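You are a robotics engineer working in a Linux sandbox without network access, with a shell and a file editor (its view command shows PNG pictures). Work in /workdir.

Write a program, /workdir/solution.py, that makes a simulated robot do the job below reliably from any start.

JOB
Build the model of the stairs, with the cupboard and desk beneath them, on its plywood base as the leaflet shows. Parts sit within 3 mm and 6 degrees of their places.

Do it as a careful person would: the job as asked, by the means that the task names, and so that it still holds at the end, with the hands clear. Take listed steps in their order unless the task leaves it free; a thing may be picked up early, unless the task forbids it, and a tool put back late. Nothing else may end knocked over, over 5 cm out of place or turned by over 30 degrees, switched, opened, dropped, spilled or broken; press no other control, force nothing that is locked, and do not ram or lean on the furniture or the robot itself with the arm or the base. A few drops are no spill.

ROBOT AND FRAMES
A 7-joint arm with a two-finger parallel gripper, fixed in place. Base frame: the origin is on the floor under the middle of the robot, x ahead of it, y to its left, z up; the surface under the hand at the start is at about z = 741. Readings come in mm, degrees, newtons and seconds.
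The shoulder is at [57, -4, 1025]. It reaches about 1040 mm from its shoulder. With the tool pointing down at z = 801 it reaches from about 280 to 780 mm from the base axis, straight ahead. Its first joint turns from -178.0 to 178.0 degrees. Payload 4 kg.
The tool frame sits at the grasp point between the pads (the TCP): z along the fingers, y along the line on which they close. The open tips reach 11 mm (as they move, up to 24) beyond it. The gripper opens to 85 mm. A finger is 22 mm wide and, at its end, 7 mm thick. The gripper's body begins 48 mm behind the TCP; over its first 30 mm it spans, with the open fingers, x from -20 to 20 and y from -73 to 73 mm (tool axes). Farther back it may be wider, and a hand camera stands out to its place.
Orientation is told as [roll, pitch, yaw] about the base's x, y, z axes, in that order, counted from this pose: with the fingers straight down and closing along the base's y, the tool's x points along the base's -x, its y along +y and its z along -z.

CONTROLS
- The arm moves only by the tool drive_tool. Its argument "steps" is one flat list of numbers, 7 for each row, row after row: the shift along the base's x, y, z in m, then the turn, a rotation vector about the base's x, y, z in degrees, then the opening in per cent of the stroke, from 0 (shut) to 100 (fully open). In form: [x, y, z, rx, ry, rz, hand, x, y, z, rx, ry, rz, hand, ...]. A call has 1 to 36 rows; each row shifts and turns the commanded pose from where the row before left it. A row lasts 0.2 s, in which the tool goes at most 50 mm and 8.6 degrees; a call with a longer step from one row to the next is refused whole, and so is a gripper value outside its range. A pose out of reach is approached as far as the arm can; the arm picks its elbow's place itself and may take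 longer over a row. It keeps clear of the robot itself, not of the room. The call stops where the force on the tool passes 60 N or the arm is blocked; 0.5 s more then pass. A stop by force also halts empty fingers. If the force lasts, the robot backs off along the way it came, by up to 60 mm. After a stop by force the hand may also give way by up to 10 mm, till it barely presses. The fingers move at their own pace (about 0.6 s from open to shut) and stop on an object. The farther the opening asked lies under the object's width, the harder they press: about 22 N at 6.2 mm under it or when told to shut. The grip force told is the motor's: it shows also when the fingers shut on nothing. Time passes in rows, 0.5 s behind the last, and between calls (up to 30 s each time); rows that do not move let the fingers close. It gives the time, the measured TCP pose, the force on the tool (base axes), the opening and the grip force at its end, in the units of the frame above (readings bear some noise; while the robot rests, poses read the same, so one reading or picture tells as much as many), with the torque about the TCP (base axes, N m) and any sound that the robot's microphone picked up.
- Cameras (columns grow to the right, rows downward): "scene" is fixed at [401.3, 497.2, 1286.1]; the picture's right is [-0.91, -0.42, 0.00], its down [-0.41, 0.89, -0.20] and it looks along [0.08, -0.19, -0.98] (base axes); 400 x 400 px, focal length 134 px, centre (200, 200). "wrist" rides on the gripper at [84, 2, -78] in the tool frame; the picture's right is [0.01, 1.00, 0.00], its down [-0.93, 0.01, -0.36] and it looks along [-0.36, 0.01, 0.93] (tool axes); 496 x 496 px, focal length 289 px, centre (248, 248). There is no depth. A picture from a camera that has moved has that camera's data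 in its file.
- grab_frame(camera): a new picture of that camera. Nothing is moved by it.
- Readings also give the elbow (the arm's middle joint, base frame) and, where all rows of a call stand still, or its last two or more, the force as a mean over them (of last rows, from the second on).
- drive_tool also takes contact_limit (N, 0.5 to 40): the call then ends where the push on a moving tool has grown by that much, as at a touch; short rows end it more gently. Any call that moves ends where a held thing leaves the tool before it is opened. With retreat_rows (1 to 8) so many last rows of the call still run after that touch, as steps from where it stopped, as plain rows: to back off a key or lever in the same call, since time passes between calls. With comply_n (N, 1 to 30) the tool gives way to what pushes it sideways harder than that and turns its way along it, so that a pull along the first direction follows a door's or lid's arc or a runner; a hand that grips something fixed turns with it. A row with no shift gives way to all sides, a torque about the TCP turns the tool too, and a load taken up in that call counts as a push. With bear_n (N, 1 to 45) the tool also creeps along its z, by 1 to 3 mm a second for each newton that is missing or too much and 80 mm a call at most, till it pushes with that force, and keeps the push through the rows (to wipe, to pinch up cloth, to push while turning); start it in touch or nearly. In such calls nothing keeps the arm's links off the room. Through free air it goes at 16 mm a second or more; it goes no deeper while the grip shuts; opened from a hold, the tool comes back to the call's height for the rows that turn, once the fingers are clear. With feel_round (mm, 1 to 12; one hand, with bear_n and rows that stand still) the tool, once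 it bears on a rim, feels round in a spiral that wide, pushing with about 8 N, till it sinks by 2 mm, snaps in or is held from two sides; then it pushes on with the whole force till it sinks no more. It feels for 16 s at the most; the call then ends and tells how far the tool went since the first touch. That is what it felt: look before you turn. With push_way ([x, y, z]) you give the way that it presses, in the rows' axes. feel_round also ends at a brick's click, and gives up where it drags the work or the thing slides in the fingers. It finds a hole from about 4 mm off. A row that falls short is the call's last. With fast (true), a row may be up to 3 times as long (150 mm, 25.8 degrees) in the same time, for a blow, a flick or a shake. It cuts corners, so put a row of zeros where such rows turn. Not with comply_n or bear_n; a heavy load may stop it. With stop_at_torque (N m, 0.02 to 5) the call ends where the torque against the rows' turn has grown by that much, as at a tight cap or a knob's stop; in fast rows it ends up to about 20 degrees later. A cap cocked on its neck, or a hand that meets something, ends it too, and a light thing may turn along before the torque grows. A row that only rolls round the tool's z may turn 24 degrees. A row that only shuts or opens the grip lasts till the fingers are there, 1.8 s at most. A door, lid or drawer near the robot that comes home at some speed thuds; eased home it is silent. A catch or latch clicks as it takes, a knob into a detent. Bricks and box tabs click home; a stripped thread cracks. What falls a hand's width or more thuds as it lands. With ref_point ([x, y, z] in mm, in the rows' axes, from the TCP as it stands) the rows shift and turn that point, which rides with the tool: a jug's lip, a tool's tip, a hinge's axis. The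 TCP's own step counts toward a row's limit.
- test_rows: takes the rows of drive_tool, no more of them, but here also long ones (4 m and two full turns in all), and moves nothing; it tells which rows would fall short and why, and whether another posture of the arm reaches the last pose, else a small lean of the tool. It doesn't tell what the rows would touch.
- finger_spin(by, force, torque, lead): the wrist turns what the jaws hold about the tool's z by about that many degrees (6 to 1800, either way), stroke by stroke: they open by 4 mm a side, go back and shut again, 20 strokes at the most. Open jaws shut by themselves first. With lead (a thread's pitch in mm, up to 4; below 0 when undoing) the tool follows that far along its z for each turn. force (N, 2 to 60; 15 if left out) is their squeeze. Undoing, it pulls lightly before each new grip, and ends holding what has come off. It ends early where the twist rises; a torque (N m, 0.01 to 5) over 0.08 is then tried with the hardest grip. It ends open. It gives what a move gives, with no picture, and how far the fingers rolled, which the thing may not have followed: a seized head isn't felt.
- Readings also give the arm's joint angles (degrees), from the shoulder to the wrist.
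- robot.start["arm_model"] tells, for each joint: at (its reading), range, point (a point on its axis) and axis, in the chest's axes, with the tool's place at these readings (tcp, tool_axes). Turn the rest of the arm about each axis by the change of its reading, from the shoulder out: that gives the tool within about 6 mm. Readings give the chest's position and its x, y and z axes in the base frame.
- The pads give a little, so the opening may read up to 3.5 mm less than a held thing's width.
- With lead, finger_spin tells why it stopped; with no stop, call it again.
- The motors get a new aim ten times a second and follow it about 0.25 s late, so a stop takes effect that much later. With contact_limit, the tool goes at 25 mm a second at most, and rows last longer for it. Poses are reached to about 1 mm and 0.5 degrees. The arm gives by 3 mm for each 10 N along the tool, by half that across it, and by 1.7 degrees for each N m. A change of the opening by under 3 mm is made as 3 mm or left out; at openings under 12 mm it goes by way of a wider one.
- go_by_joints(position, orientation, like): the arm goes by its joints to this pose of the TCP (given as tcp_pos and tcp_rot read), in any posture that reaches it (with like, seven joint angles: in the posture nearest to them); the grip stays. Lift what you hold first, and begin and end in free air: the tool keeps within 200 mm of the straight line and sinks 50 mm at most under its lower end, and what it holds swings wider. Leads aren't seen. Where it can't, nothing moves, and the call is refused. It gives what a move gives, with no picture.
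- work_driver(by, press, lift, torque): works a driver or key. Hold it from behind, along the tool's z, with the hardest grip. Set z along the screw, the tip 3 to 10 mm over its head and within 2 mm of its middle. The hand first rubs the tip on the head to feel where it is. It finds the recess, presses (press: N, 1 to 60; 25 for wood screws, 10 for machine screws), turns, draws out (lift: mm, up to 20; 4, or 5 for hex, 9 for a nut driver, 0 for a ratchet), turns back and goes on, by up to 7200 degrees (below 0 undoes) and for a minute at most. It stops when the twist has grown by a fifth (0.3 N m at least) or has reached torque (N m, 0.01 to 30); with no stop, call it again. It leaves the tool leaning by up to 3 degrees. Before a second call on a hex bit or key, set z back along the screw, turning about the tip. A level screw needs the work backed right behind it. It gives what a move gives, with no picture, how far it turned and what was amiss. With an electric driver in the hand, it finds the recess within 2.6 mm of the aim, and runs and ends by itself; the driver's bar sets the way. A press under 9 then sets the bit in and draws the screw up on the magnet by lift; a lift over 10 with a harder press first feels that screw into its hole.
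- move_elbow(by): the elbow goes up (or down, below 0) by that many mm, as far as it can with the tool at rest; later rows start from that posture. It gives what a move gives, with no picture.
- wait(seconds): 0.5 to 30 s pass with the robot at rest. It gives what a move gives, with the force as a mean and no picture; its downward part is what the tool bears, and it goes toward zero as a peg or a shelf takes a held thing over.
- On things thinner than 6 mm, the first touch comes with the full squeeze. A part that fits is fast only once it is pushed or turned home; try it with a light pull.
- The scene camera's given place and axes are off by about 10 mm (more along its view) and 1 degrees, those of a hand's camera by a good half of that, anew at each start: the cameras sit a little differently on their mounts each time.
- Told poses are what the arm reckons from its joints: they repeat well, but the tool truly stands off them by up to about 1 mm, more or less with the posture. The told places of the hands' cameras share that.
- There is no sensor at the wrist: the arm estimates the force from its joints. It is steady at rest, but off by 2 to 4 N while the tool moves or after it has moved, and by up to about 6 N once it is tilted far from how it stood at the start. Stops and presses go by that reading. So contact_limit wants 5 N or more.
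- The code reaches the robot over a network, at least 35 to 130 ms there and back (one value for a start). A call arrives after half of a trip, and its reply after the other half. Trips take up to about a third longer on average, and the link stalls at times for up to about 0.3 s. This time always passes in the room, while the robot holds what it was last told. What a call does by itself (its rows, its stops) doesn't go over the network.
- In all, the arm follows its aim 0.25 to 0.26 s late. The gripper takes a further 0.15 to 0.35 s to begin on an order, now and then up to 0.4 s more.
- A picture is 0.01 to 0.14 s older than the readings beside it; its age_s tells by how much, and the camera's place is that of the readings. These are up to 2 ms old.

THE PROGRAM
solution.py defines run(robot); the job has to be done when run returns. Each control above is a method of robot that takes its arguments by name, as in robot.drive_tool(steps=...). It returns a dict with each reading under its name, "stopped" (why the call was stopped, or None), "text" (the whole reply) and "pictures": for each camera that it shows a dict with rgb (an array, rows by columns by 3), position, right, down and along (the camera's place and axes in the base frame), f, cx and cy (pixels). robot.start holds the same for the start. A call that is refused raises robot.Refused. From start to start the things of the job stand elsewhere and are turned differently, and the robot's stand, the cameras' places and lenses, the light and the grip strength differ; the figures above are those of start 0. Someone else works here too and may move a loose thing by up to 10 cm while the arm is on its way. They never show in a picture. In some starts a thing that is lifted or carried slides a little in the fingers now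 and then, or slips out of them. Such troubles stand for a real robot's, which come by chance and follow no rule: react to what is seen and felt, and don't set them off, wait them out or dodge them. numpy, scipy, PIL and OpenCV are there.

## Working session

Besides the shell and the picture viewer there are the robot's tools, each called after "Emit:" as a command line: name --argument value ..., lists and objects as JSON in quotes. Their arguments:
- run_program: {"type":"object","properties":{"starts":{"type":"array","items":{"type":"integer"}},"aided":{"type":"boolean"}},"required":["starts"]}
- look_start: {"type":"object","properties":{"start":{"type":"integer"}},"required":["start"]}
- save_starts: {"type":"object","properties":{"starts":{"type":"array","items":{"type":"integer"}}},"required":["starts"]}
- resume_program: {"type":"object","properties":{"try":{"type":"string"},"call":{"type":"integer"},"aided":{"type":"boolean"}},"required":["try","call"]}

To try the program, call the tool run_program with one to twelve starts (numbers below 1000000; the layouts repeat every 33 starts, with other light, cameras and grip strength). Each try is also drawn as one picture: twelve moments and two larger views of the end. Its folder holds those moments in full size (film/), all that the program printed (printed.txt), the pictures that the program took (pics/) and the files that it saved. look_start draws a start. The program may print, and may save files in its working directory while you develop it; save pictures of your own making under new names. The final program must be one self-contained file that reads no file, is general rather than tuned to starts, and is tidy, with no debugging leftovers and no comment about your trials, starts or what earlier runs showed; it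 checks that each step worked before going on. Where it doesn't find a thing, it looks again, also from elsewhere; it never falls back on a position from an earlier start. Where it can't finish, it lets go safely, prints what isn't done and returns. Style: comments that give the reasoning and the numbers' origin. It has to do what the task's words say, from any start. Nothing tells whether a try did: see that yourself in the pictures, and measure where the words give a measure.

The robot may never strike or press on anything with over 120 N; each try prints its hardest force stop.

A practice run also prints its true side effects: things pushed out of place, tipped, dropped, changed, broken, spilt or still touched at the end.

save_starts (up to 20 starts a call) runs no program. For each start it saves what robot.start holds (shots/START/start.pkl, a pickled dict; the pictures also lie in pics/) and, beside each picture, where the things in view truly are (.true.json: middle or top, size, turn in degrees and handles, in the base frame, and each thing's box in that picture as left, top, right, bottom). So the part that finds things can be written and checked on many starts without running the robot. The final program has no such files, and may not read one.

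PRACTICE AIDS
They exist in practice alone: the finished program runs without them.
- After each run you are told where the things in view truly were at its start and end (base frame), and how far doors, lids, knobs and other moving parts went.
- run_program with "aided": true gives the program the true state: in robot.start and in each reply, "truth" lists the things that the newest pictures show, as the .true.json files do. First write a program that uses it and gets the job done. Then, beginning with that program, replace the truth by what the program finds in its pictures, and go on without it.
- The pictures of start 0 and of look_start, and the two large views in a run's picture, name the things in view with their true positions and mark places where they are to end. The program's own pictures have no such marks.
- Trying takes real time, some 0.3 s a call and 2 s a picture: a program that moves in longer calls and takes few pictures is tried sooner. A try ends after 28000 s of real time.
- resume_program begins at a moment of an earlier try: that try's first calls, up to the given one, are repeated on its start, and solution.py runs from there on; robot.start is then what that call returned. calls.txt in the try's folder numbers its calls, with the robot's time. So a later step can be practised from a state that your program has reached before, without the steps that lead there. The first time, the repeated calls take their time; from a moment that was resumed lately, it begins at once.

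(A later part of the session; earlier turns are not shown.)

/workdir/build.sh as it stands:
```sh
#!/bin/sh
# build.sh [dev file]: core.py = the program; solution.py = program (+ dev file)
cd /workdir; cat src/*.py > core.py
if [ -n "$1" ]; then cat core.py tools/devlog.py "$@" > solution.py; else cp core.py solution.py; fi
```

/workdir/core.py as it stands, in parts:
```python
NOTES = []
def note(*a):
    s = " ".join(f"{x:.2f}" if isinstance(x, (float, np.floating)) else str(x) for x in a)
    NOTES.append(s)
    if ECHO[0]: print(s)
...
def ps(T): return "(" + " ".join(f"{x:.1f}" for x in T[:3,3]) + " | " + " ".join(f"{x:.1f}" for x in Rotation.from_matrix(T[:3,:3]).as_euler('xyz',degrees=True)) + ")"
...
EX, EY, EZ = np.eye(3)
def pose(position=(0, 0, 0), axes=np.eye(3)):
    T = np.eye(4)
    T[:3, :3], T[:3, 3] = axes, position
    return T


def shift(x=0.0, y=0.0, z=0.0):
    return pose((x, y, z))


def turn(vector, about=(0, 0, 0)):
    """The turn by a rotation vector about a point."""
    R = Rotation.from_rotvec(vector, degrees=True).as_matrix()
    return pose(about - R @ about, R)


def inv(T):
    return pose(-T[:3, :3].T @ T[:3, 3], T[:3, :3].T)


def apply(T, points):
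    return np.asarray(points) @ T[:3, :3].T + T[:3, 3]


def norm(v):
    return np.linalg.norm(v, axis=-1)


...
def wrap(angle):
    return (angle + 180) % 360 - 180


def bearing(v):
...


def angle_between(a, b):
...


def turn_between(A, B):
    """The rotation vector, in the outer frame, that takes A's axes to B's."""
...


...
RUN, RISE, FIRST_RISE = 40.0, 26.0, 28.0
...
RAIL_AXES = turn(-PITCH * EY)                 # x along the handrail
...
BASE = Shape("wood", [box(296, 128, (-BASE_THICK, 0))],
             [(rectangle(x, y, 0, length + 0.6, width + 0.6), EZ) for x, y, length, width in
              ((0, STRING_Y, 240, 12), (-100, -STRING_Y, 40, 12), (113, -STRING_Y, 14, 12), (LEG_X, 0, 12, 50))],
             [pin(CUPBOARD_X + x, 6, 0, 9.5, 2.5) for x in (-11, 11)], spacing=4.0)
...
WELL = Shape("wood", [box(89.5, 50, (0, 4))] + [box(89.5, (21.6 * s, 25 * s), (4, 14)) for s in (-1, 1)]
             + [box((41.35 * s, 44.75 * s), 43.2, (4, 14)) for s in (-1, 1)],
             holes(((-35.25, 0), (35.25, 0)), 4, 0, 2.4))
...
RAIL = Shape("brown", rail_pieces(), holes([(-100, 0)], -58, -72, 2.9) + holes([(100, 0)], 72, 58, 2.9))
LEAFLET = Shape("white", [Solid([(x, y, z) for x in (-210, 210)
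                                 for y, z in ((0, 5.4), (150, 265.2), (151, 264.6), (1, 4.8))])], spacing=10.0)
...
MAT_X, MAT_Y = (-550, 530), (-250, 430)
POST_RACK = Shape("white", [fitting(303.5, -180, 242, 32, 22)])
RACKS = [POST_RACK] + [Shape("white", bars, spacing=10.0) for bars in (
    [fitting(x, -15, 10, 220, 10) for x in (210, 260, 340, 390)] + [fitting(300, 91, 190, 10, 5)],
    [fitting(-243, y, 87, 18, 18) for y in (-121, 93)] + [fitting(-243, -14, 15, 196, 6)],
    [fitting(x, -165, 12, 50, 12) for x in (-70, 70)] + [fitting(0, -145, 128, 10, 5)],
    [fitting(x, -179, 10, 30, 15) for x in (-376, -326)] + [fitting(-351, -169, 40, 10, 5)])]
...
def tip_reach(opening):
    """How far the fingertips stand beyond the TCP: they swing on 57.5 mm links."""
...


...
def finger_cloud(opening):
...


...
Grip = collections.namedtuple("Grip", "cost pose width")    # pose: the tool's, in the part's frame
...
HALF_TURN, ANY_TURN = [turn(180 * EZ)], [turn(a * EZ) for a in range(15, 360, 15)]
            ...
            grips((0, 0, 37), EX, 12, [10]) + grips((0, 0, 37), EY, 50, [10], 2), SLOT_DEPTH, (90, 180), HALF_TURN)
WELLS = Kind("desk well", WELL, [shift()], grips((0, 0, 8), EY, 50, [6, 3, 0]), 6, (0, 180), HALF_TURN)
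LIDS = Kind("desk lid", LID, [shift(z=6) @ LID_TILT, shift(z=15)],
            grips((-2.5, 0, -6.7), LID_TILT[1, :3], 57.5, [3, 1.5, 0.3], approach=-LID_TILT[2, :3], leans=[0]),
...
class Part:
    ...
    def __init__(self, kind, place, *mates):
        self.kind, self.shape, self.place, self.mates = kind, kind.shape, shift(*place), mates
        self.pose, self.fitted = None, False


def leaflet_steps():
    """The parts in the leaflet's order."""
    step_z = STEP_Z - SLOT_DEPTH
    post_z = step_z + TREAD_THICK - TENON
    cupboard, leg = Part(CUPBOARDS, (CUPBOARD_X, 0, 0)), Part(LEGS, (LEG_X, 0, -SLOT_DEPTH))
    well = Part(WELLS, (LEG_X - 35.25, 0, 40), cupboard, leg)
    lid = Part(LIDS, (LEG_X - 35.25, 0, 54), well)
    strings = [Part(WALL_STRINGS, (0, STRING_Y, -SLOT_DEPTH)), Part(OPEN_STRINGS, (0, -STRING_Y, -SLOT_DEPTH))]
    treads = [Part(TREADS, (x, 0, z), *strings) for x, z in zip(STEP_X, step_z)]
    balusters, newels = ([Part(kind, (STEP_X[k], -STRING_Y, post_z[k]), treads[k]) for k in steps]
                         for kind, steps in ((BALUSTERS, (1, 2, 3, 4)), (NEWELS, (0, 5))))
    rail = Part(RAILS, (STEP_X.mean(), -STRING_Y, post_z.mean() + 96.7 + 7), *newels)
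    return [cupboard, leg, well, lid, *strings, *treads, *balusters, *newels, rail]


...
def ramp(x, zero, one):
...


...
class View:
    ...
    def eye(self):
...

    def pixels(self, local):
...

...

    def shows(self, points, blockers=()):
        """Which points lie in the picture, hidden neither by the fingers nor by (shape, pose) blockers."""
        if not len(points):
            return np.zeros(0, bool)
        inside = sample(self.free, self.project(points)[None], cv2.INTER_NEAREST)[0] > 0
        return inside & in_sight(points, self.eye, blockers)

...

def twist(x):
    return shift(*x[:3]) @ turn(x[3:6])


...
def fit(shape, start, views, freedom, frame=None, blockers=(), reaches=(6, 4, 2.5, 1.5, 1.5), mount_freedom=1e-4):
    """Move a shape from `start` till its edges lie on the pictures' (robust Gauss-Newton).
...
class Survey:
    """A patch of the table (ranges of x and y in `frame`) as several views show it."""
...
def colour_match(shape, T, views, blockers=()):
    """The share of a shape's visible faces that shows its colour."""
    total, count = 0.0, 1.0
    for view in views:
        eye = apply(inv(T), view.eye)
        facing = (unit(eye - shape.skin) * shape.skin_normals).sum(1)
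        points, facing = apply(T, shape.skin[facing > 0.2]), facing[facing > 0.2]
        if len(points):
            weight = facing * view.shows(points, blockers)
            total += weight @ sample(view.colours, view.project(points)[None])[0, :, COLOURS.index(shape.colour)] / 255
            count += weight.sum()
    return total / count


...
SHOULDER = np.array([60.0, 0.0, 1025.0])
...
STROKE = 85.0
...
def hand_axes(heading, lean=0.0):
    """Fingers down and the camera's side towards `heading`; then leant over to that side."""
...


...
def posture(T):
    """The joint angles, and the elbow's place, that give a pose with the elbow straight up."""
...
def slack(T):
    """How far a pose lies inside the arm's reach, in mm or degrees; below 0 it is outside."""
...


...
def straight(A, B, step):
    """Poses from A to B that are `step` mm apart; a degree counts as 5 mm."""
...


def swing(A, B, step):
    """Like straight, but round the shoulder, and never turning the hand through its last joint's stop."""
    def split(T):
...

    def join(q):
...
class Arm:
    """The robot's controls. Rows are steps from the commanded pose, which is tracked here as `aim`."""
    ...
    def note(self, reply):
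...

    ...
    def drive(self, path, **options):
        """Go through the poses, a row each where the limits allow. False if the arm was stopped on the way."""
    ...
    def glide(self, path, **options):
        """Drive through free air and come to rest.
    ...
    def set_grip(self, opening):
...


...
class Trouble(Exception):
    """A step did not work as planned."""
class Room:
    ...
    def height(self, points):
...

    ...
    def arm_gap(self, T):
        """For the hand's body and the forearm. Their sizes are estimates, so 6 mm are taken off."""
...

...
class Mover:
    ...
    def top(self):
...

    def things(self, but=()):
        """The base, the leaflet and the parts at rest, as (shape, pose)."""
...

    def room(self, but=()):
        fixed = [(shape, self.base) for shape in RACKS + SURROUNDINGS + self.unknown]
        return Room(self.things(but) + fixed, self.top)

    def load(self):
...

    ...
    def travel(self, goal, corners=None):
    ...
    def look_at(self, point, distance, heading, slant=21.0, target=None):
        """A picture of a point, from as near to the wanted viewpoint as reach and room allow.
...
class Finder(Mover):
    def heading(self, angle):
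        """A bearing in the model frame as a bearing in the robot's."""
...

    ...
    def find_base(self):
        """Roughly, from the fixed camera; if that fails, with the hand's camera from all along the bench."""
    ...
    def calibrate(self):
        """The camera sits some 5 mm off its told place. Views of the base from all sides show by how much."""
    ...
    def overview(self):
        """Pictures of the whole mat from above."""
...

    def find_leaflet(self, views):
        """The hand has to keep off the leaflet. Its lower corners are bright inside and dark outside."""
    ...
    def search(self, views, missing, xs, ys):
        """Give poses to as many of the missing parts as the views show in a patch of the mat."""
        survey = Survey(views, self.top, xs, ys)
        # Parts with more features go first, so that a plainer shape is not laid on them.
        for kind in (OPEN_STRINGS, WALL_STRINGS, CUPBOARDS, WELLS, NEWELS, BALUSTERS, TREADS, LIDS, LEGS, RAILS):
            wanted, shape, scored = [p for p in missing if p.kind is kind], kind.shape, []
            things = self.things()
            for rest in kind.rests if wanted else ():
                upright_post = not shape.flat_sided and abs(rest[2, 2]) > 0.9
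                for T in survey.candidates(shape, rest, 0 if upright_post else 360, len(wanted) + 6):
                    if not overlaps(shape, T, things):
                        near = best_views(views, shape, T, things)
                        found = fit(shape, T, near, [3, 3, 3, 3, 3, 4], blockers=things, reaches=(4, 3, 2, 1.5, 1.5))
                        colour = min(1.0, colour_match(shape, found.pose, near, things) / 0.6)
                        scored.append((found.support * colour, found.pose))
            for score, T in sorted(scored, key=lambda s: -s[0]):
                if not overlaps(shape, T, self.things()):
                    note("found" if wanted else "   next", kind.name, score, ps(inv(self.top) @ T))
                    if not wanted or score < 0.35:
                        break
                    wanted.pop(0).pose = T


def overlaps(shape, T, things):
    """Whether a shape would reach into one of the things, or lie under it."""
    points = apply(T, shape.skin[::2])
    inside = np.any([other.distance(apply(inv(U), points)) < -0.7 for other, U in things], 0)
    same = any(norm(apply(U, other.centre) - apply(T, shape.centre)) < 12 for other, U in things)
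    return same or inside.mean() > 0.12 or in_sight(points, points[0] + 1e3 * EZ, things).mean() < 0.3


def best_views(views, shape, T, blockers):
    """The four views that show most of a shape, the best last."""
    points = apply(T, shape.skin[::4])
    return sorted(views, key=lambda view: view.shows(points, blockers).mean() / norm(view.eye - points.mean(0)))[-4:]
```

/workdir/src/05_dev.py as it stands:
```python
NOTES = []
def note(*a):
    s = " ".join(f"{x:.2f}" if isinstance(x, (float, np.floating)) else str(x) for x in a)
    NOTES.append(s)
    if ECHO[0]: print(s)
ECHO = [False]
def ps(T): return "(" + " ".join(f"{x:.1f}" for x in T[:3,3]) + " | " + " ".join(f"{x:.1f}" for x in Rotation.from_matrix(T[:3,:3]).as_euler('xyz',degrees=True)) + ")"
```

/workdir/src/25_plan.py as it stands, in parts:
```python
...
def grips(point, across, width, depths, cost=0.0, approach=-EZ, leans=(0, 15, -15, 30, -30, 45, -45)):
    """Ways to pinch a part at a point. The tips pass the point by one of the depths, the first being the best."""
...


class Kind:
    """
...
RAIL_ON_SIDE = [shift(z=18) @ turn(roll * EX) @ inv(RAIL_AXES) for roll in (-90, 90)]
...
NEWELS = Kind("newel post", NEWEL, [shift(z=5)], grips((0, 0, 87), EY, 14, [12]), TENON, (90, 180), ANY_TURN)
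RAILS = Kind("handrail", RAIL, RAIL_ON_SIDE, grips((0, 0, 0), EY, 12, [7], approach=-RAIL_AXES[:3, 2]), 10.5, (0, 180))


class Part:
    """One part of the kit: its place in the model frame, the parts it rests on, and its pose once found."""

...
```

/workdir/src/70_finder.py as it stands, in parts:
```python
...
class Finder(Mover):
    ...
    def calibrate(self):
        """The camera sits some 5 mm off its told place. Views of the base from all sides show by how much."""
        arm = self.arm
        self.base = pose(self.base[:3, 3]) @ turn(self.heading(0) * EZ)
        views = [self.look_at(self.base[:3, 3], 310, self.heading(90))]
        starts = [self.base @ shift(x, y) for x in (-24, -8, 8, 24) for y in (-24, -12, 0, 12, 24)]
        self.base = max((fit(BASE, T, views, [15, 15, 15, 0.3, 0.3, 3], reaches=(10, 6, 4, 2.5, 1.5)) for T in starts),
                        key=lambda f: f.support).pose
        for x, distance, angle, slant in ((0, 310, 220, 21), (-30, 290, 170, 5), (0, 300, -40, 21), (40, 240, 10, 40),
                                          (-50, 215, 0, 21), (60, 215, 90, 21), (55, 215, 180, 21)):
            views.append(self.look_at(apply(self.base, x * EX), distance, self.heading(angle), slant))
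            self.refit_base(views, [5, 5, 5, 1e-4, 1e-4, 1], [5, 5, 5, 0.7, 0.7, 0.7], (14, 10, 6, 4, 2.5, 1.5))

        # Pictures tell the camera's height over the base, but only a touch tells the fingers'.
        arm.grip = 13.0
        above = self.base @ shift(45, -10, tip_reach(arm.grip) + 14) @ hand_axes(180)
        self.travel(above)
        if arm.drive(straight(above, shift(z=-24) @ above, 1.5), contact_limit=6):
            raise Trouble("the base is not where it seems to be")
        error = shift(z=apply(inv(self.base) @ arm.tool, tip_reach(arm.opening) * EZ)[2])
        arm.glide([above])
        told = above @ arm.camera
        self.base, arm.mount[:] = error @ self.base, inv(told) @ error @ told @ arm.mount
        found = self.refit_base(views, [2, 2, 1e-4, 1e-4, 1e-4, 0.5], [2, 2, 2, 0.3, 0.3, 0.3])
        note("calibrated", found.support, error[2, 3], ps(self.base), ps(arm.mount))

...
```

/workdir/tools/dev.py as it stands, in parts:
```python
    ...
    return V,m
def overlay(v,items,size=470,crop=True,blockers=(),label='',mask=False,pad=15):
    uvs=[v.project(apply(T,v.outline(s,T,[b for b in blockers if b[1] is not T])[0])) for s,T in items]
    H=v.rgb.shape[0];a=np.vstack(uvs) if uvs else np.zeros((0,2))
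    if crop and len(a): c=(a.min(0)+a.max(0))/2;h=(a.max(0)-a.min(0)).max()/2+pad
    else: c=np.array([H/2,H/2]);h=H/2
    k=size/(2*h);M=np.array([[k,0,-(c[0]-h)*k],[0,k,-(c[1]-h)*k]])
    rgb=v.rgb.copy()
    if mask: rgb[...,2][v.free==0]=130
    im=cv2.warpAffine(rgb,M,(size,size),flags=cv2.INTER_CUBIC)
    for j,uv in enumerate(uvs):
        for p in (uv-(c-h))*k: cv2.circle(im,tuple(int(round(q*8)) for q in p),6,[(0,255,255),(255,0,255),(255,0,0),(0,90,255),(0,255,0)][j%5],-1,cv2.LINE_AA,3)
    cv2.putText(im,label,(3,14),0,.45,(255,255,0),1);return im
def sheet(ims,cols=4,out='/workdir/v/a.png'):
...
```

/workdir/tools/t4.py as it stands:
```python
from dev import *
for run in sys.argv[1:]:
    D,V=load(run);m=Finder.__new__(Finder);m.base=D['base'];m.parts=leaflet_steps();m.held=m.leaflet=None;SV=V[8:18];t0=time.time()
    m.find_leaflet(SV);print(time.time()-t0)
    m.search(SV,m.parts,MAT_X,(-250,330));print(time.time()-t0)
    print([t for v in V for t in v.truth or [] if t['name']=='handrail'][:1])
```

```bash
cd /workdir && python3 - <<'E'
s=open('/workdir/src/30_vision.py').read()
s=s.replace('''def twist(x):''','''class Group:
    """Several (shape, pose) members that are fitted as one."""

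    def __init__(self, members):
        self.members = members

    def outline(self, eye):
        seen = [(T, *shape.outline(apply(inv(T), eye))) for shape, T in self.members]
        return np.vstack([apply(T, p) for T, p, _ in seen]), np.vstack([t @ T[:3, :3].T for T, _, t in seen])


def twist(x):''')
open('/workdir/src/30_vision.py','w').write(s)
s=open('/workdir/src/60_bench.py').read()
s=s.replace('''    def room(self, but=()):''','''    def blockers(self, but=()):
        """All that may hide something from the hand's camera just now."""
        held = [] if self.held is None or self.held in but else [(self.held.shape, self.arm.tool @ self.in_hand)]
        return self.things(but) + held + [(rack, self.base) for rack in RACKS]

    def room(self, but=()):''')
open('/workdir/src/60_bench.py','w').write(s)
E
cat > src/80_hands.py <<'E'
# ----------------------------------------------------------------------------
# Taking parts.
# ----------------------------------------------------------------------------

Access = collections.namedtuple("Access", "cost twin opening")
Plan = collections.namedtuple("Plan", "cost grip pick place")
NO_ACCESS = Access(np.inf, None, None)


class Picker(Finder):

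    def access(self, room, T, kind, grip, sides=()):
        """The best way for the hand to hold a part at pose T by a grip, and to come or go with open fingers."""
        options = []
        for twin in kind.twins:
            tool = T @ twin @ grip.pose
            spare = min(slack(tool), slack(shift(z=kind.entry + 22) @ tool), slack(tool @ shift(z=-35)))
            if spare > 0:
                off_side = min((abs(wrap(bearing(tool[:2, 0]) - self.heading(s))) for s in sides), default=0)
                awkward = angle_between(tool[:3, 2], -EZ) / 60 + abs(posture(tool)[0][6]) / 300 + ramp(spare, 20, 0)
                options.append((awkward + off_side / 60, twin, tool))
        best = NO_ACCESS
        for cost, twin, tool in sorted(options, key=lambda option: option[0]):
            if cost >= best.cost:
                break
            way = [tool @ shift(z=-back) for back in (0, 12, 24, 40)]
            if room.height(apply(tool, finger_cloud(grip.width))) < -1 or min(map(room.arm_gap, way[::3])) < 0:
                continue
            for play in (8, 5, 3):
                opening = grip.width + 2 * play
                gap = min(play, *(room.gap(apply(U, finger_cloud(opening))) for U in way))
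                if gap > 0.5 and cost + 4 / gap < best.cost:
                    best = Access(cost + 4 / gap, twin, opening)
        return best

    def plan(self, part, goal):
        """The grip that best serves both where the part lies and at its goal, or None."""
        room, kind, best = self.room([part]), part.kind, None
        for grip in kind.grips:
            if best and grip.cost + 1 >= best.cost:
                break
            pick = self.access(room, part.pose, kind, grip)
            place = NO_ACCESS if pick is NO_ACCESS else self.access(room, goal, kind, grip, kind.camera)
            if grip.cost + pick.cost + place.cost < (best.cost if best else np.inf):
                best = Plan(grip.cost + pick.cost + place.cost, grip, pick, place)
        return best

    def remeasure(self, part, views):
        """Refine a resting part's pose. The newest view alone has to bear it out: the part may have been moved."""
        blockers = self.blockers([part])
        freedom = [4, 4, 1, 1, 1, 4] if len(views) == 1 else [3, 3, 2, 3, 3, 3]
        found = fit(part.shape, part.pose, views, freedom, blockers=blockers)
        newest = fit(part.shape, found.pose, views[-1:], [0.3] * 6, blockers=blockers, reaches=(1.5,))
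        colour = colour_match(part.shape, found.pose, views[-1:], blockers)
        note(" remeasure", views[-1].id, found.support, newest.support, int(newest.count), colour, ps(inv(self.base) @ found.pose))
        mark(views[-1], part.shape, found.pose)
        if newest.support * min(1.0, colour / 0.5) < 0.3:
            raise Trouble(f"the {part.kind.name} is not where it was")
        part.pose = found.pose

    def pick(self, part, plan):
        arm, grip = self.arm, plan.grip
        part.pose = part.pose @ plan.pick.twin
        note("pick", part.kind.name, plan.cost, grip.cost, plan.pick.cost, plan.place.cost, plan.pick.opening, plan.place.opening, ps(grip.pose))

        # The camera on its way in cannot tell depth from a shift along the pads; a look from the side can.
        tool = part.pose @ grip.pose
        side = bearing(tool[:2, 0]) - np.copysign(80, posture(tool)[0][6])
        arm.grip = STROKE
        views = [self.look_at(apply(part.pose, part.shape.centre), 130 + part.shape.radius, side, 35, part)]
        self.remeasure(part, views)
        overlap = tip_reach(grip.width) - apply(inv(grip.pose), part.shape.cloud)[:, 2].min()
        back = shift(z=-min(overlap, 25) - 12)
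        arm.grip = plan.pick.opening
        self.travel(part.pose @ grip.pose @ back)
        views.append(arm.view())
        self.remeasure(part, views)

        tool = part.pose @ grip.pose
        if not arm.drive([tool @ back] + straight(tool @ back, tool, 5), contact_limit=8):
            arm.glide([tool @ back])
            raise Trouble("the fingers met something")
        note(" at", ps(inv(tool) @ arm.tool), arm.force)
        arm.set_grip(0)
        note(" shut", arm.opening, ps(inv(tool) @ arm.tool), arm.force, arm.robot.last["finger_force"])
        self.held, self.in_hand, self.grip = part, inv(grip.pose), grip
        self.check_hold()
        arm.glide(straight(arm.aim, shift(z=24) @ arm.aim, 6))
        note(" lifted", arm.opening, arm.force)
        self.measure_held(arm.view())

    def check_hold(self):
        if not -4.5 < self.arm.opening - self.grip.width < 2.5:
            raise Trouble(f"the {self.held.kind.name} is not in the fingers as it should be")

    def measure_held(self, view):
        """The pads fix a part across their faces; it can only shift and turn along them."""
        pads = view.tool @ shift(z=tip_reach(self.grip.width) - 10)
        found = fit(self.held.shape, view.tool @ self.in_hand, [view], [0.7, 0.4, 0.7, 0.4, 1, 0.4], pads,
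                    self.blockers([self.held]))
        self.in_hand = inv(view.tool) @ found.pose
        note(" held", view.id, found.support, int(found.count), ps(inv(pads) @ found.pose @ self.grip.pose @ inv(view.tool) @ pads), found.spread)
        mark(view, self.held.shape, found.pose)

    def let_go(self, opening):
        arm, part = self.arm, self.held
        part.pose, self.held = arm.tool @ self.in_hand, None
        arm.aim, pressing = arm.aim, arm.aim
        arm.drive([pose(arm.tool[:3, 3], arm.aim[:3, :3])])
        arm.set_grip(opening)
        arm.glide(straight(arm.aim, arm.aim @ shift(z=-35), 9))


E
cat > src/90_builder.py <<'E'
# ----------------------------------------------------------------------------
# Building.
# ----------------------------------------------------------------------------

class Builder(Picker):

    def sight(self, part, view):
        """The model frame as this view shows it, so that the arm's and the camera's errors cancel."""
        members = [(BASE, np.eye(4))] + [(p.shape, inv(self.base) @ p.pose) for p in self.parts if p.fitted]
        found = fit(Group(members), self.base, [view], [1.5, 1.5, 0.3, 0.05, 0.05, 0.4], self.base @ part.place,
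                    self.blockers(), (4, 2.5, 1.5, 1.5))
        note(" sight", view.id, found.support, int(found.count), ps(inv(self.base @ part.place) @ found.pose @ part.place))
        for shape, T in members:
            mark(view, shape, found.pose @ T)
        return found.pose

    def seat(self, part, plan):
        arm, entry = self.arm, part.kind.entry
        place = part.place @ plan.place.twin
        goal = self.base @ place

        def tool_at(height):
            return shift(z=height) @ goal @ inv(self.in_hand)
        self.travel(tool_at(entry + 12))
        for attempt, (dx, dy) in enumerate([(0, 0), (0, 0), (0, 0), (.6, 0), (-.6, 0), (0, .6), (0, -.6)]):
            self.check_hold()
            view = arm.view()
            self.measure_held(view)
            goal = self.sight(part, view) @ shift(dx, dy) @ place
            arm.glide([tool_at(entry + 3)])
            note(" hover", ps(inv(goal) @ arm.tool @ self.in_hand), arm.force)
            if attempt == 0:
                continue
            arm.drive(straight(arm.aim, tool_at(-4), 1.5), contact_limit=6)
            off = inv(goal) @ arm.tool @ self.in_hand
            note(" down", ps(off), arm.force, arm.robot.last["torque"], bool(arm.stopped))
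            if off[2, 3] < 1.5:
                break
            arm.glide([tool_at(entry + 3)])
        else:
            raise Trouble(f"the {part.kind.name} does not go in")
        self.let_go(plan.place.opening)

    def inspect(self, part):
        view = self.arm.view()
        model = self.sight(part, view)
        found = fit(part.shape, model @ part.place, [view], [1, 1, 1, 1, 1, 1], blockers=self.blockers([part]))
        mark(view, part.shape, found.pose)
        note("INSPECT", part.kind.name, found.support, int(found.count), ps(inv(model @ part.place) @ found.pose))
        part.pose, part.fitted = self.base @ part.place, True

    def fit_part(self, part):
        plan = self.plan(part, self.base @ part.place)
        if plan is None:
            raise Trouble("no grip")
        self.pick(part, plan)
        self.seat(part, plan)
        self.inspect(part)

    def prepare(self):
        self.find_base()
        self.calibrate()
        views = self.overview()
        self.find_leaflet(views)
        self.search(views, self.parts, MAT_X, (MAT_Y[0], 330))
        self.unknown = []


E
cat >> src/05_dev.py <<'E'
MARKS = []
def mark(view, shape, T):
    MARKS.append((getattr(view, "id", -1), next(k for k, v in globals().items() if v is shape), T))
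E
cat > tools/devlog.py <<'E'


# ---- DEV ----
import pickle, time, traceback, os, base64
np.set_printoptions(precision=2,suppress=True,linewidth=200)
LOG=[];CHECK={};RESUME=None
class Spy:
    def __init__(s,r): s.r=r; s.n=0; s.start=r.start; s.Refused=r.Refused; s.last=r.start; s.truth=None
    def __getattr__(s,k):
        f=getattr(s.r,k)
        def g(**kw):
            s.n+=1
            try: o=f(**kw)
            except s.r.Refused as e: note('REFUSED',k,e); raise
            if o.get('truth') is not None: s.truth=o['truth']
            if k!='grab_frame':
                s.last=o
                extra=[l for l in o['text'].split('\n') if l.split(':')[0] not in('t','tcp_pos','tcp_rot','force','torque','opening','finger_force','joint angles','elbow','chest position','chest axes') and not l.startswith('joints allow') and 'as much as was asked' not in l and 'mean' not in l[:30] and l.strip()]
                if extra or k!='drive_tool': note(f'  [{s.n}]',k,' / '.join(extra)[:300])
            return o
        return g
_view=Arm.view
def _logged(self):
    v=_view(self); v.id=len(LOG)
    LOG.append(dict(jpg=cv2.imencode('.jpg',v.rgb,[1,93,cv2.IMWRITE_JPEG_SAMPLING_FACTOR,cv2.IMWRITE_JPEG_SAMPLING_FACTOR_444])[1],f=v.f,told=v.told,tool=v.tool,opening=v.opening,call=self.robot.n,truth=self.robot.truth))
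    return v
Arm.view=_logged
def checkpoint(b,name):
    a=b.arm;CHECK[name]=dict(call=a.robot.n,aim=a.aim,grip=a.grip,camera=a.camera,mount=a.mount.copy(),parts=[(p.pose,p.fitted) for p in b.parts],held=b.parts.index(b.held) if b.held else None,
        own={k:(tuple(v) if isinstance(v,Grip) else v) for k,v in vars(b).items() if k not in('arm','parts','held','unknown')})
    note('== checkpoint',name,'call',a.robot.n,'t',a.robot.last['t'],'real',int(time.time()-T0))
def begin(robot):
    global T0;T0=time.time()
    robot=Spy(robot)
    if not RESUME: return Builder(robot,leaflet_steps())
    c=pickle.loads(base64.b64decode(RESUME));robot.n=c['call'];robot.start=robot.wait(seconds=.5)
    b=Builder(robot,leaflet_steps());restore(b,c);return b
def restore(b,c):
    a=b.arm;a.aim,a.grip,a.camera,a.mount=c['aim'],c['grip'],c['camera'],c['mount'];vars(b).update(c['own'])
    if c['own'].get('grip'): b.grip=Grip(*b.grip)
    for p,(T,f) in zip(b.parts,c['parts']): p.pose,p.fitted=T,f
    b.held=None if c['held'] is None else b.parts[c['held']];b.unknown=[]
def finish(b):
    pickle.dump(dict(log=LOG,base=b.base,mount=b.arm.mount,marks=MARKS,check=CHECK),open('log.pkl','wb'))
    open('notes.txt','w').write('\n'.join(NOTES)+'\n')
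E
cat > tools/res.py <<'E'
# res.py RUN CHECKPOINT : append the saved state to solution.py, print the call number
import sys,pickle,base64
c=pickle.load(open(f'/workdir/runs/{sys.argv[1]}/log.pkl','rb'))['check'][sys.argv[2]]
open('/workdir/solution.py','a').write(f"\nRESUME={base64.b64encode(pickle.dumps(c))!r}\n");print('call',c['call'])
E
cat > tools/see.py <<'E'
# see.py RUN id id ... : pictures with the program's fits (id: whole picture, idc: cropped to the first mark, idl: to the last, idr: raw)
from dev import *
import core
D,V=load(sys.argv[1]);ims=[];n=len(sys.argv)-2;cols=min(n,3 if n in(5,6,9) else 4);size=min(620,1800//cols)
for a in sys.argv[2:]:
    i=int(a.rstrip('clr'));it=[(getattr(core,k),T) for j,k,T in D['marks'] if j==i];bl=it
    if 'c' in a: it=it[:1]
    if 'l' in a: it=it[-1:]
    ims.append(overlay(V[i],it,size,crop='c' in a or 'l' in a,blockers=bl,label=a,pad=25,raw='r' in a))
sheet(ims,cols)
E
sed -i 's/mask=False,pad=15)/mask=False,pad=15,raw=False)/; s/for j,uv in enumerate(uvs):/for j,uv in enumerate([] if raw else uvs):/' tools/dev.py
cat > tools/e2.py <<'E'
def run(robot):
    b=begin(robot)
    try:
        if not RESUME: b.prepare()
        for k,p in enumerate(b.parts):
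            if not p.fitted:
                checkpoint(b,str(k));b.fit_part(p)
    except Exception: note(traceback.format_exc());print(traceback.format_exc()[-300:])
    checkpoint(b,'end');finish(b)
E
./build.sh tools/e2.py
```

```text
(no output)
```

Emit:
run_program --starts '[2]' --aided true

```text
start 2: the program ran to its end; ended at 71 s after 43 calls; force stops 0; side effects: none; picture: runs/007_start2/film.png
truly, at the start (base frame, mm): model cupboard middle [169.0, 835.0, 773.0], turned -179.0 degrees; model desk leg middle [50.0, 506.0, 772.0], turned -44.0 degrees; model desk well middle [-55.0, 774.0, 752.0], turned 22.0 degrees; model desk lid middle [-78.0, 602.0, 758.0], turned -38.0 degrees; wall string middle [115.0, 655.0, 830.0], turned -126.0 degrees; open string middle [72.0, 665.0, 824.0], turned -122.0 degrees; stair tread middle [423.0, 329.0, 758.0], turned 35.0 degrees; newel post middle [494.0, 184.0, 804.0], turned -36.0 degrees; stair tread middle [557.0, 242.0, 758.0], turned 68.0 degrees; baluster middle [429.0, 231.0, 798.0], turned -36.0 degrees; stair tread middle [501.0, 402.0, 758.0], turned 42.0 degrees; baluster middle [461.0, 207.0, 798.0], turned -36.0 degrees; stair tread middle [590.0, 325.0, 758.0], turned 47.0 degrees; baluster middle [358.0, 282.0, 798.0], turned -36.0 degrees; stair tread middle [527.0, 473.0, 758.0], turned 60.0 degrees; baluster middle [526.0, 160.0, 798.0], turned -36.0 degrees
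truly, at the end (base frame, mm): model cupboard middle [169.0, 835.0, 773.0], turned -179.0 degrees; model desk leg middle [50.0, 506.0, 772.0], turned -44.0 degrees; model desk well middle [-55.0, 774.0, 752.0], turned 22.0 degrees; model desk lid middle [-78.0, 602.0, 758.0], turned -38.0 degrees; wall string middle [115.0, 655.0, 830.0], turned -126.0 degrees; open string middle [72.0, 665.0, 824.0], turned -122.0 degrees; stair tread middle [423.0, 329.0, 758.0], turned 35.0 degrees; newel post middle [494.0, 184.0, 804.0], turned -36.0 degrees; stair tread middle [557.0, 242.0, 758.0], turned 68.0 degrees; baluster middle [429.0, 231.0, 798.0], turned -36.0 degrees; stair tread middle [501.0, 402.0, 758.0], turned 42.0 degrees; baluster middle [461.0, 207.0, 798.0], turned -36.0 degrees; stair tread middle [590.0, 325.0, 758.0], turned 47.0 degrees; baluster middle [358.0, 282.0, 798.0], turned -36.0 degrees; stair tread middle [527.0, 473.0, 758.0], turned 60.0 degrees; baluster middle [526.0, 160.0, 798.0], turned -36.0 degrees
Traceback (most recent call last):
  File "solution.py", line 1330, in run
    checkpoint(b,str(k));b.fit_part(p)
                         ~~~~~~~~~~^^^
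  File "solution.py", line 1265, in fit_part
    raise Trouble("no grip")
<run_path>.Trouble: no grip
```

```bash
cd /workdir && grep -v -e '^found' -e '  next' runs/007_start2/notes.txt
```

```text
  [4] go_by_joints 
calibrated 0.88 -0.84 (302.1 546.0 762.7 | -0.5 -0.1 -36.1) (2.4 1.3 -8.3 | 0.8 -0.4 0.6)
leaflet 0.89 (73.7 184.7 0.2 | 0.8 0.1 -6.2)
== checkpoint 0 call 43 t 70.70 real 62
Traceback (most recent call last):
  File "solution.py", line 1330, in run
    checkpoint(b,str(k));b.fit_part(p)
                         ~~~~~~~~~~^^^
  File "solution.py", line 1265, in fit_part
    raise Trouble("no grip")
<run_path>.Trouble: no grip

== checkpoint end call 43 t 70.70 real 62
```

```bash
cd /workdir && python3 - <<'E'
s=open('/workdir/src/70_finder.py').read()
s=s.replace("[15, 15, 15, 0.3, 0.3, 3]","[15, 15, 15, 1e-4, 1e-4, 3]")
open('/workdir/src/70_finder.py','w').write(s)
s=open('/workdir/src/25_plan.py').read()
s=s.replace('''RAILS = Kind("handrail", RAIL, RAIL_ON_SIDE, grips((0, 0, 0), EY, 12, [7], approach=-RAIL_AXES[:3, 2]), 10.5, (0, 180))''',
'''RAILS = Kind("handrail", RAIL, RAIL_ON_SIDE,
             grips((0, 0, 0), EY, 12, [7], approach=-RAIL_AXES[:3, 2])
             + [grip for s in (-45, 45) for side in (-EY, EY)
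                for grip in grips(s * RAIL_AXES[:3, 0], RAIL_AXES[:3, 2], 10, [6], 1, side, (0, 15, -15))],
             10.5, (0, 180))''')
open('/workdir/src/25_plan.py','w').write(s)
s=open('/workdir/src/80_hands.py').read()
s=s.replace('''    def plan(self, part, goal):
        """The grip that best serves both where the part lies and at its goal, or None."""
        room, kind, best = self.room([part]), part.kind, None
        for grip in kind.grips:
            if best and grip.cost + 1 >= best.cost:
                break
            pick = self.access(room, part.pose, kind, grip)
            place = NO_ACCESS if pick is NO_ACCESS else self.access(room, goal, kind, grip, kind.camera)
''','''    def plan(self, part, start, goal, sides=()):
        """The grip that best serves to take a part from one pose to another, or None."""
        room, kind, best = self.room([part]), part.kind, None
        for grip in kind.grips:
            if best and grip.cost + 1 >= best.cost:
                break
            pick = self.access(room, start, kind, grip)
            place = NO_ACCESS if pick is NO_ACCESS else self.access(room, goal, kind, grip, sides)
''')
s+='''    def stopovers(self, part):
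        """Places to put a part down for a new grip, the best first: (pose at release, pose at rest)."""
        if part.kind is RAILS:
            # Across the emptied post rack the hand can lean far enough to stand the rail up. Its bar
            # rights itself from 40 degrees, so the hand need not lie down all the way.
            for roll, skew, x in itertools.product((27, 32), (0, 15, -15, 30, -30, 40, -40), (267, 223, 308, 348, 388)):
                for side, sign in itertools.product((-90, 90), (-1, 1)):
                    T = self.base @ shift(x, -180, POST_RACK.high[2] + 5) @ turn((side + skew) * EZ)
                    yield T @ shift(z=1.5) @ turn(sign * roll * EX) @ inv(RAIL_AXES), T @ inv(RAIL_AXES)
            return
        shape, spots = part.shape, []
        others = np.vstack([apply(inv(self.top) @ T, other.cloud) for other, T in self.blockers([part])])[:, :2]
        for spot in itertools.product(range(-480, 481, 30), range(-170, 200, 30)):
            free, place = norm(others - spot).min() - shape.radius, apply(self.top, (*spot, 0))
            if free > 10:
                strain = abs(norm((place - SHOULDER)[:2]) - 520) / 100
                spots.append((norm(place - part.pose[:3, 3]) / 300 + 40 / free + strain ** 2, spot))
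        rest = part.kind.rests[0]
        rest = pose(-apply(rest, shape.centre) * (1, 1, 0) - apply(rest, shape.corners)[:, 2].min() * EZ) @ rest
        for _, spot in sorted(spots)[:6]:
            poses = [self.top @ shift(*spot) @ turn(yaw * EZ) @ rest for yaw in range(0, 360, 20)]
            for T in sorted(poses, key=lambda T: norm(turn_between(part.pose, T))):
                yield T, T

    def regrip(self, part):
        for release, rest in self.stopovers(part):
            plan = self.plan(part, part.pose, release)
            if plan and self.plan(part, rest, self.base @ part.place):
                break
        else:
            raise Trouble(f"the {part.kind.name} lies where the hand cannot take it")
        note("stopover", ps(inv(self.base) @ release))
        self.pick(part, plan)
        arm, tool = self.arm, release @ plan.place.twin @ inv(self.in_hand)
        self.travel(shift(z=10) @ tool)
        self.check_hold()
        arm.drive(straight(arm.aim, shift(z=-4) @ tool, 1.5), contact_limit=5)
        note(" down", ps(inv(tool) @ arm.tool), arm.force, bool(arm.stopped))
        self.let_go(plan.place.opening)
        part.pose = rest


'''
s=s.replace("35), 9))\n\n\n    def stop","35), 9))\n\n    def stop").replace("        arm.aim, pressing = arm.aim, arm.aim\n","")
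open('/workdir/src/80_hands.py','w').write(s)
s=open('/workdir/src/90_builder.py').read()
s=s.replace('''        plan = self.plan(part, self.base @ part.place)
        if plan is None:
            raise Trouble("no grip")
''','''        while not (plan := self.plan(part, part.pose, self.base @ part.place, part.kind.camera)):
            self.regrip(part)
''')
open('/workdir/src/90_builder.py','w').write(s)
E
cat >> tools/dev.py <<'E'
def offline(run,name):
    D,V=load(run);c=D['check'][name]
    b=Builder.__new__(Builder);a=b.arm=Arm.__new__(Arm);b.parts=leaflet_steps()
    a.aim,a.grip,a.camera,a.mount=c['aim'],c['grip'],c['camera'],c['mount'];a.tool=a.aim;a.opening=a.grip;vars(b).update(c['own'])
    if c['own'].get('grip'): b.grip=Grip(*b.grip)
    for p,(T,f) in zip(b.parts,c['parts']): p.pose,p.fitted=T,f
    b.held=None if c['held'] is None else b.parts[c['held']];b.unknown=[]
    return b,D,V
E
cat > tools/t5.py <<'E'
from dev import *
b,D,V=offline(sys.argv[1],'0')
for p in b.parts:
    t0=time.time();pl=b.plan(p,p.pose,b.base@p.place,p.kind.camera)
    if not pl:
        for rel,rest in b.stopovers(p):
            pl=b.plan(p,p.pose,rel)
            if pl and b.plan(p,rest,b.base@p.place): print('  via',ps(inv(b.base)@rel));break
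            pl=None
    print(p.kind.name,round(time.time()-t0,1),pl and (np.array([pl.cost,pl.grip.cost,pl.pick.cost,pl.place.cost,pl.pick.opening,pl.place.opening]),ps(p.place@pl.place.twin@pl.grip.pose)))
    p.pose=b.base@p.place;p.fitted=True
E
./build.sh tools/e2.py; python3 tools/t5.py 007_start2
```

```text
  via (-322.5 -52.7 -18.0 | 0.0 0.0 160.0)
cupboard 0.3 (array([ 6.98,  4.5 ,  1.06,  1.41, 60.  , 60.  ]), '(-14.0 9.0 67.6 | 180.0 -30.0 -90.0)')
desk leg 0.1 (array([ 2.95,  0.75,  1.43,  0.77, 28.  , 28.  ]), '(88.5 3.9 43.4 | 180.0 15.0 90.0)')
desk well 2.2 None
desk lid 0.0 (array([ 1.76,  0.  ,  0.78,  0.98, 73.5 , 73.5 ]), '(50.8 -4.0 63.9 | 166.4 0.0 -180.0)')
wall string 0.0 (array([ 1.63,  0.  ,  0.85,  0.78, 28.  , 28.  ]), '(32.0 40.0 99.9 | 180.0 0.0 180.0)')
open string 0.0 (array([ 1.38,  0.  ,  0.61,  0.77, 28.  , 28.  ]), '(24.0 -40.0 97.9 | 180.0 0.0 180.0)')
tread 0.1 (array([ 3.76,  0.5 ,  2.68,  0.58, 59.  , 59.  ]), '(-102.0 0.0 43.7 | 180.0 0.0 90.0)')
tread 6.3 None
tread 0.0 (array([ 2.83,  0.5 ,  1.77,  0.56, 59.  , 59.  ]), '(-22.0 0.0 95.7 | 180.0 0.0 90.0)')
tread 0.0 (array([ 2.5 ,  0.5 ,  1.45,  0.54, 59.  , 59.  ]), '(18.0 0.0 121.7 | 180.0 0.0 90.0)')
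tread 0.0 (array([ 1.94,  0.  ,  1.41,  0.53, 53.  , 59.  ]), '(58.0 0.0 144.2 | 180.0 0.0 90.0)')
tread 0.0 (array([ 2.34,  0.5 ,  1.32,  0.52, 59.  , 59.  ]), '(98.0 0.0 173.7 | 180.0 0.0 90.0)')
baluster 0.2 (array([ 1.21,  0.  ,  0.64,  0.57, 25.  , 25.  ]), '(-62.0 -40.0 131.9 | 180.0 0.0 90.0)')Traceback (most recent call last):
  File "/workdir/tools/t5.py", line 4, in <module>
    t0=time.time();pl=b.plan(p,p.pose,b.base@p.place,p.kind.camera)
                      ~~~~~~^^^^^^^^^^^^^^^^^^^^^^^^^^^^^^^^^^^^^^^
  File "/workdir/core.py", line 1143, in plan
    pick = self.access(room, start, kind, grip)
  File "/workdir/core.py", line 1117, in access
    tool = T @ twin @ grip.pose
           ~~^~~~~~
ValueError: matmul: Input operand 0 does not have enough dimensions (has 0, gufunc core with signature (n?,k),(k,m?)->(n?,m?) requires 1)
```

```bash
cd /workdir && grep -e '^found' -e '  next' runs/007_start2/notes.txt | cut -c1-75 | head -18; python3 tools/see.py 007_start2 16 17 8
```

```text
found open string 0.74 (-255.8 -37.6 0.3 | -0.2 0.7 -86.1)
   next open string 0.29 (60.7 186.7 2.1 | -1.6 0.6 176.8)
found wall string 0.71 (-215.2 -19.9 3.5 | -0.3 0.7 -90.0)
   next wall string 0.40 (-256.2 -53.2 0.4 | -1.0 0.6 -86.6)
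found cupboard 0.77 (-271.5 162.2 2.0 | -0.9 0.7 -142.5)
   next cupboard 0.25 (-349.0 -173.0 -3.4 | 5.1 2.1 -178.4)
found desk well 0.86 (-423.6 -24.1 0.9 | 0.9 -0.4 57.9)
   next desk well 0.43 (-340.4 -175.8 7.9 | 5.1 0.5 177.8)
found newel post 0.52 (367.9 -179.0 2.4 | 0.3 0.4 -0.1)
found newel post 0.51 (245.3 -179.0 4.5 | 0.2 0.7 0.0)
   next newel post 0.11 (-57.8 -156.5 7.5 | -1.4 0.4 -0.0)
found baluster 0.65 (199.4 -178.7 2.8 | 0.7 0.9 0.0)
found tread 0.80 (385.4 -94.2 7.9 | -0.0 0.4 104.0)
found tread 0.80 (225.7 -101.9 8.2 | -0.3 0.1 -108.8)
found tread 0.75 (381.4 67.1 10.1 | 0.3 -1.1 72.2)
found tread 0.74 (246.2 2.5 9.5 | 0.3 -0.2 77.7)
found tread 0.70 (363.5 -6.5 9.2 | -0.2 0.6 -96.9)
found tread 0.70 (225.0 75.3 10.6 | 0.1 1.1 -83.9)
```

View /workdir/v/a.png

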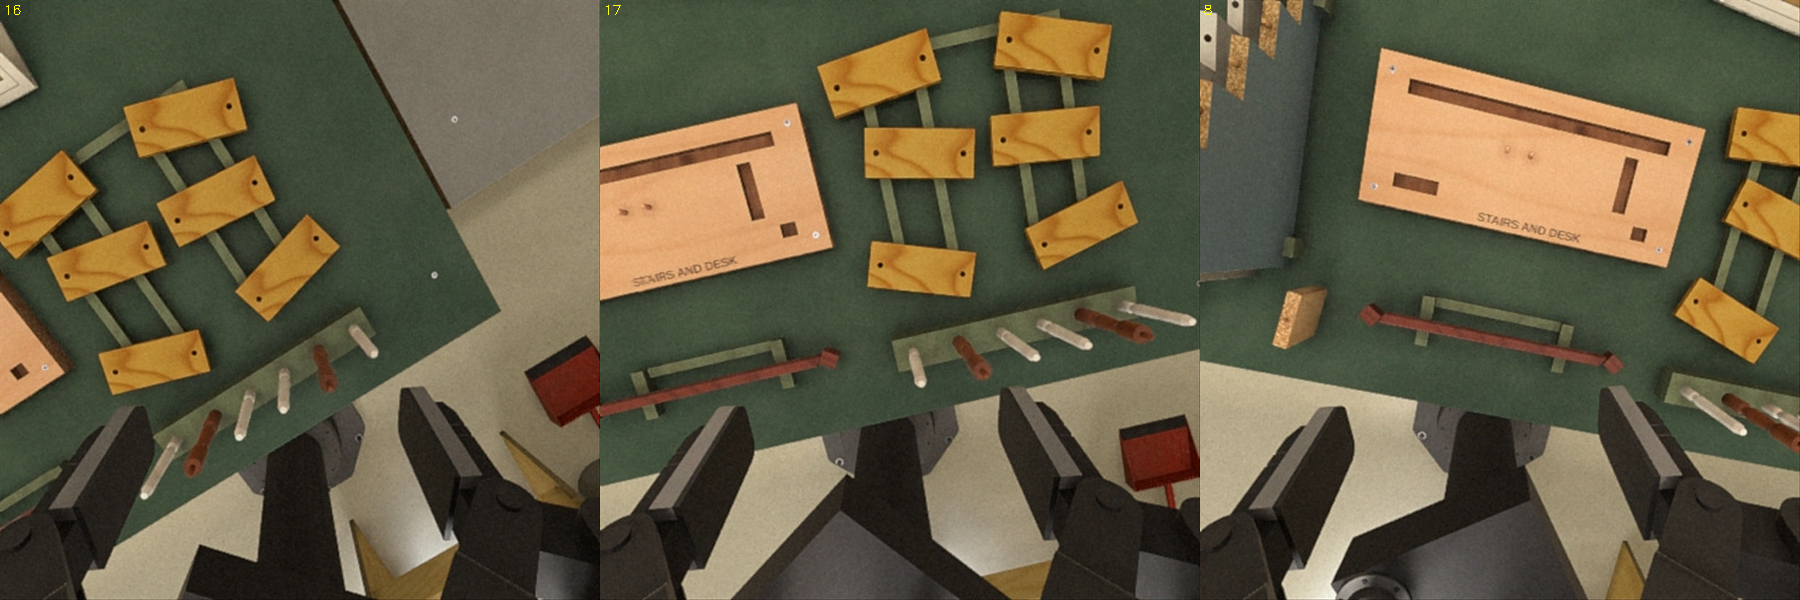

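```bash
cd /workdir && cat > tools/ed.py <<'E'
def sub(f,*pairs):
    import glob
    f,=glob.glob(f'/workdir/src/{f}*');s=open(f).read()
    for a,b in zip(pairs[::2],pairs[1::2]):
        if isinstance(a,tuple):
            i=s.index(a[0]);j=s.index(a[1],i) if a[1] else len(s);s=s[:i]+b+s[j:]
        else:
            assert s.count(a)==1,(s.count(a),a);s=s.replace(a,b)
    open(f,'w').write(s)
E
cd tools && python3 - <<'E'
from ed import sub
sub('30','''    def shows(self, points''','''    def blot_out(self, shape, T):
        local = apply(inv(self.camera) @ T, shape.cloud)
        uv = self.pixels(local[local[:, 2] > 20])
        if len(uv):
            cv2.fillConvexPoly(self.free, cv2.convexHull(uv.round().astype(np.int32)), 0)

    def shows(self, points''')
sub('70','''        survey = Survey(views, self.top, xs, ys)
''','''        for view in views:
            view.blot_out(LEAFLET, self.leaflet)       # its drawings look like parts
        survey = Survey(views, self.top, xs, ys)
''','''            things = self.things()
''','''            things, blockers = self.things(), self.blockers()
''','best_views(views, shape, T, things)','best_views(views, shape, T, blockers)','blockers=things, reaches','blockers=blockers, reaches','near, things) / 0.6','near, blockers) / 0.6',
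'''                    wanted.pop(0).pose = T
''','''                    wanted.pop(0).pose = T

    def find_again(self, part):
        """Look round the place where a part was last seen."""
        arm = self.arm
        x, y, _ = apply(inv(self.top) @ part.pose, part.shape.centre)
        part.pose, spot = None, apply(self.top, (x, y, 0))
        arm.glide(swing(arm.aim, shift(z=max(self.top[2, 3] + 210 - arm.aim[2, 3], 0)) @ arm.aim, 25))
        arm.grip = STROKE
        views = [self.look_at(spot, 320, bearing(spot - SHOULDER) + side, 18) for side in (-80, 0, 80)]
        self.search(views, [part], (x - 200, x + 200), (y - 200, y + 200))
''')
sub('25','''WELLS = Kind("desk well", WELL, [shift()], grips((0, 0, 8), EY, 50, [6, 3, 0]), 6, (0, 180), HALF_TURN)''',
'''WELLS = Kind("desk well", WELL, [shift()],
             grips((0, 0, 8), EY, 50, [6, 3, 0]) + grips((43, 0, 12), EX, 3.4, [6, 3, 0], 4), 6, (0, 180), HALF_TURN)''',
"        self.pose, self.fitted = None, False\n","        self.release = np.eye(4)      # where the fingers let go of it, seen from its place\n        self.pose, self.fitted = None, False\n",
'''    balusters, newels = (''','''    # Behind the second tread the cupboard leaves 4.5 mm for a 7.5 mm finger. That tread is set on its
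    # pin with its back edge raised over the cupboard's top, and sinks the last 8 mm by itself.
    treads[1].release = shift(z=5.3) @ turn(-10.5 * EY)
    balusters, newels = (''')
sub('80',("    def regrip(self, part):",None),'''    def regrip(self, part):
        """Move a part to where it can be taken for its place. False if there is no way to do so."""
        room = self.room([part])
        if all(self.access(room, part.pose, part.kind, grip) is NO_ACCESS for grip in part.kind.grips):
            return False
        for release, rest in self.stopovers(part):
            plan = self.plan(part, part.pose, release)
            if plan and self.plan(part, rest, self.base @ part.place @ part.release):
                break
        else:
            return False
        note("stopover", ps(inv(self.base) @ release))
        self.pick(part, plan)
        arm, tool = self.arm, release @ plan.place.twin @ inv(self.in_hand)
        self.travel(shift(z=10) @ tool)
        self.check_hold()
        arm.drive(straight(arm.aim, shift(z=-4) @ tool, 1.5), contact_limit=5)
        note(" down", ps(inv(tool) @ arm.tool), arm.force, bool(arm.stopped))
        self.let_go(plan.place.opening)
        part.pose = rest
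        return True

    def slide(self, part):
        """Draw a flat part that cannot be gripped where it lies towards the robot, with two fingertips behind it."""
        arm, room, shape = self.arm, self.room([part]), part.shape
        centre, points = apply(part.pose, shape.centre), apply(part.pose, shape.cloud)
        fingers = finger_cloud(24)
        distance = np.clip(norm((centre - SHOULDER)[:2]) - 680, 50, 160)
        for share, veer, lean in itertools.product((1, 0.5), (0, 20, -20, 40, -40, 60, -60), range(0, 41, 5)):
            heading = bearing(centre - SHOULDER) + veer
            out, axes = apply(turn(heading * EZ), EX), hand_axes(heading, -lean)
            start = pose(centre) @ axes
            start = shift(z=0.3 - room.height(apply(start, fingers))) @ start
            start = pose(out * (apply(inv(start), points)[:, 0].max() + 11 + 7) / (axes[:3, 0] @ out)) @ start
            moves = [pose(-out * d) for d in np.arange(0, share * distance + 10, 10)]
            if slack(start) > 0 and slack(start @ shift(z=-35)) > 0 and all(
                    min(room.gap(apply(M @ start, fingers)), room.arm_gap(M @ start)) > 3
                    and room.gap(apply(M, points)) >= min(room.gap(points), 8) for M in moves):
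                break
        else:
            raise Trouble(f"the {part.kind.name} lies where the hand cannot take it")
        note("slide", share * distance, veer, lean)
        arm.grip = 24.0
        self.travel(start @ shift(z=-35))
        self.remeasure(part, [arm.view()])
        if arm.drive(straight(arm.aim, start, 5), contact_limit=8) or norm((arm.tool - start)[:3, 3]) < 2:
            arm.drive([M @ arm.aim for M in moves], contact_limit=12)
        note(" slid", arm.force, ps(inv(moves[-1] @ start) @ arm.tool))
        part.pose = pose((arm.tool - start)[:3, 3] * (1, 1, 0)) @ part.pose
        arm.glide([pose(3 * out) @ arm.aim, pose(3 * out) @ arm.aim @ shift(z=-35)])
        self.find_again(part)


''')
sub('90','''self.base @ part.place, part.kind.camera)):
            self.regrip(part)''','''self.base @ part.place @ part.release, part.kind.camera)):
            if not self.regrip(part):
                self.slide(part)''','place = part.place @ plan.place.twin','place = part.place @ part.release @ plan.place.twin')
E
cd ..; sed -i 's/b.base@p.place,p.kind/b.base@p.place@p.release,p.kind/' tools/t5.py; ./build.sh tools/e2.py; python3 tools/t4.py 007_start2 | grep -e balu -e string
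```

```text
found open string 0.74 (-255.8 -37.6 0.3 | -0.2 0.7 -86.1)
   next open string 0.18 (-544.6 -18.0 4.1 | 4.6 -1.5 83.4)
found wall string 0.73 (-215.2 -19.9 3.5 | -0.3 0.7 -90.0)
   next wall string 0.22 (27.8 -61.0 4.9 | -1.8 -0.6 -178.2)
found baluster 0.79 (199.2 -178.6 2.7 | 0.8 1.1 0.0)
found baluster 0.78 (327.5 -178.5 2.5 | 0.5 0.8 0.0)
found baluster 0.78 (407.9 -178.4 1.9 | 0.7 0.7 -0.0)
found baluster 0.73 (286.9 -179.1 2.9 | 0.2 1.2 0.1)
   next baluster 0.23 (-128.2 265.7 5.9 | 1.1 -0.5 -0.0)
```

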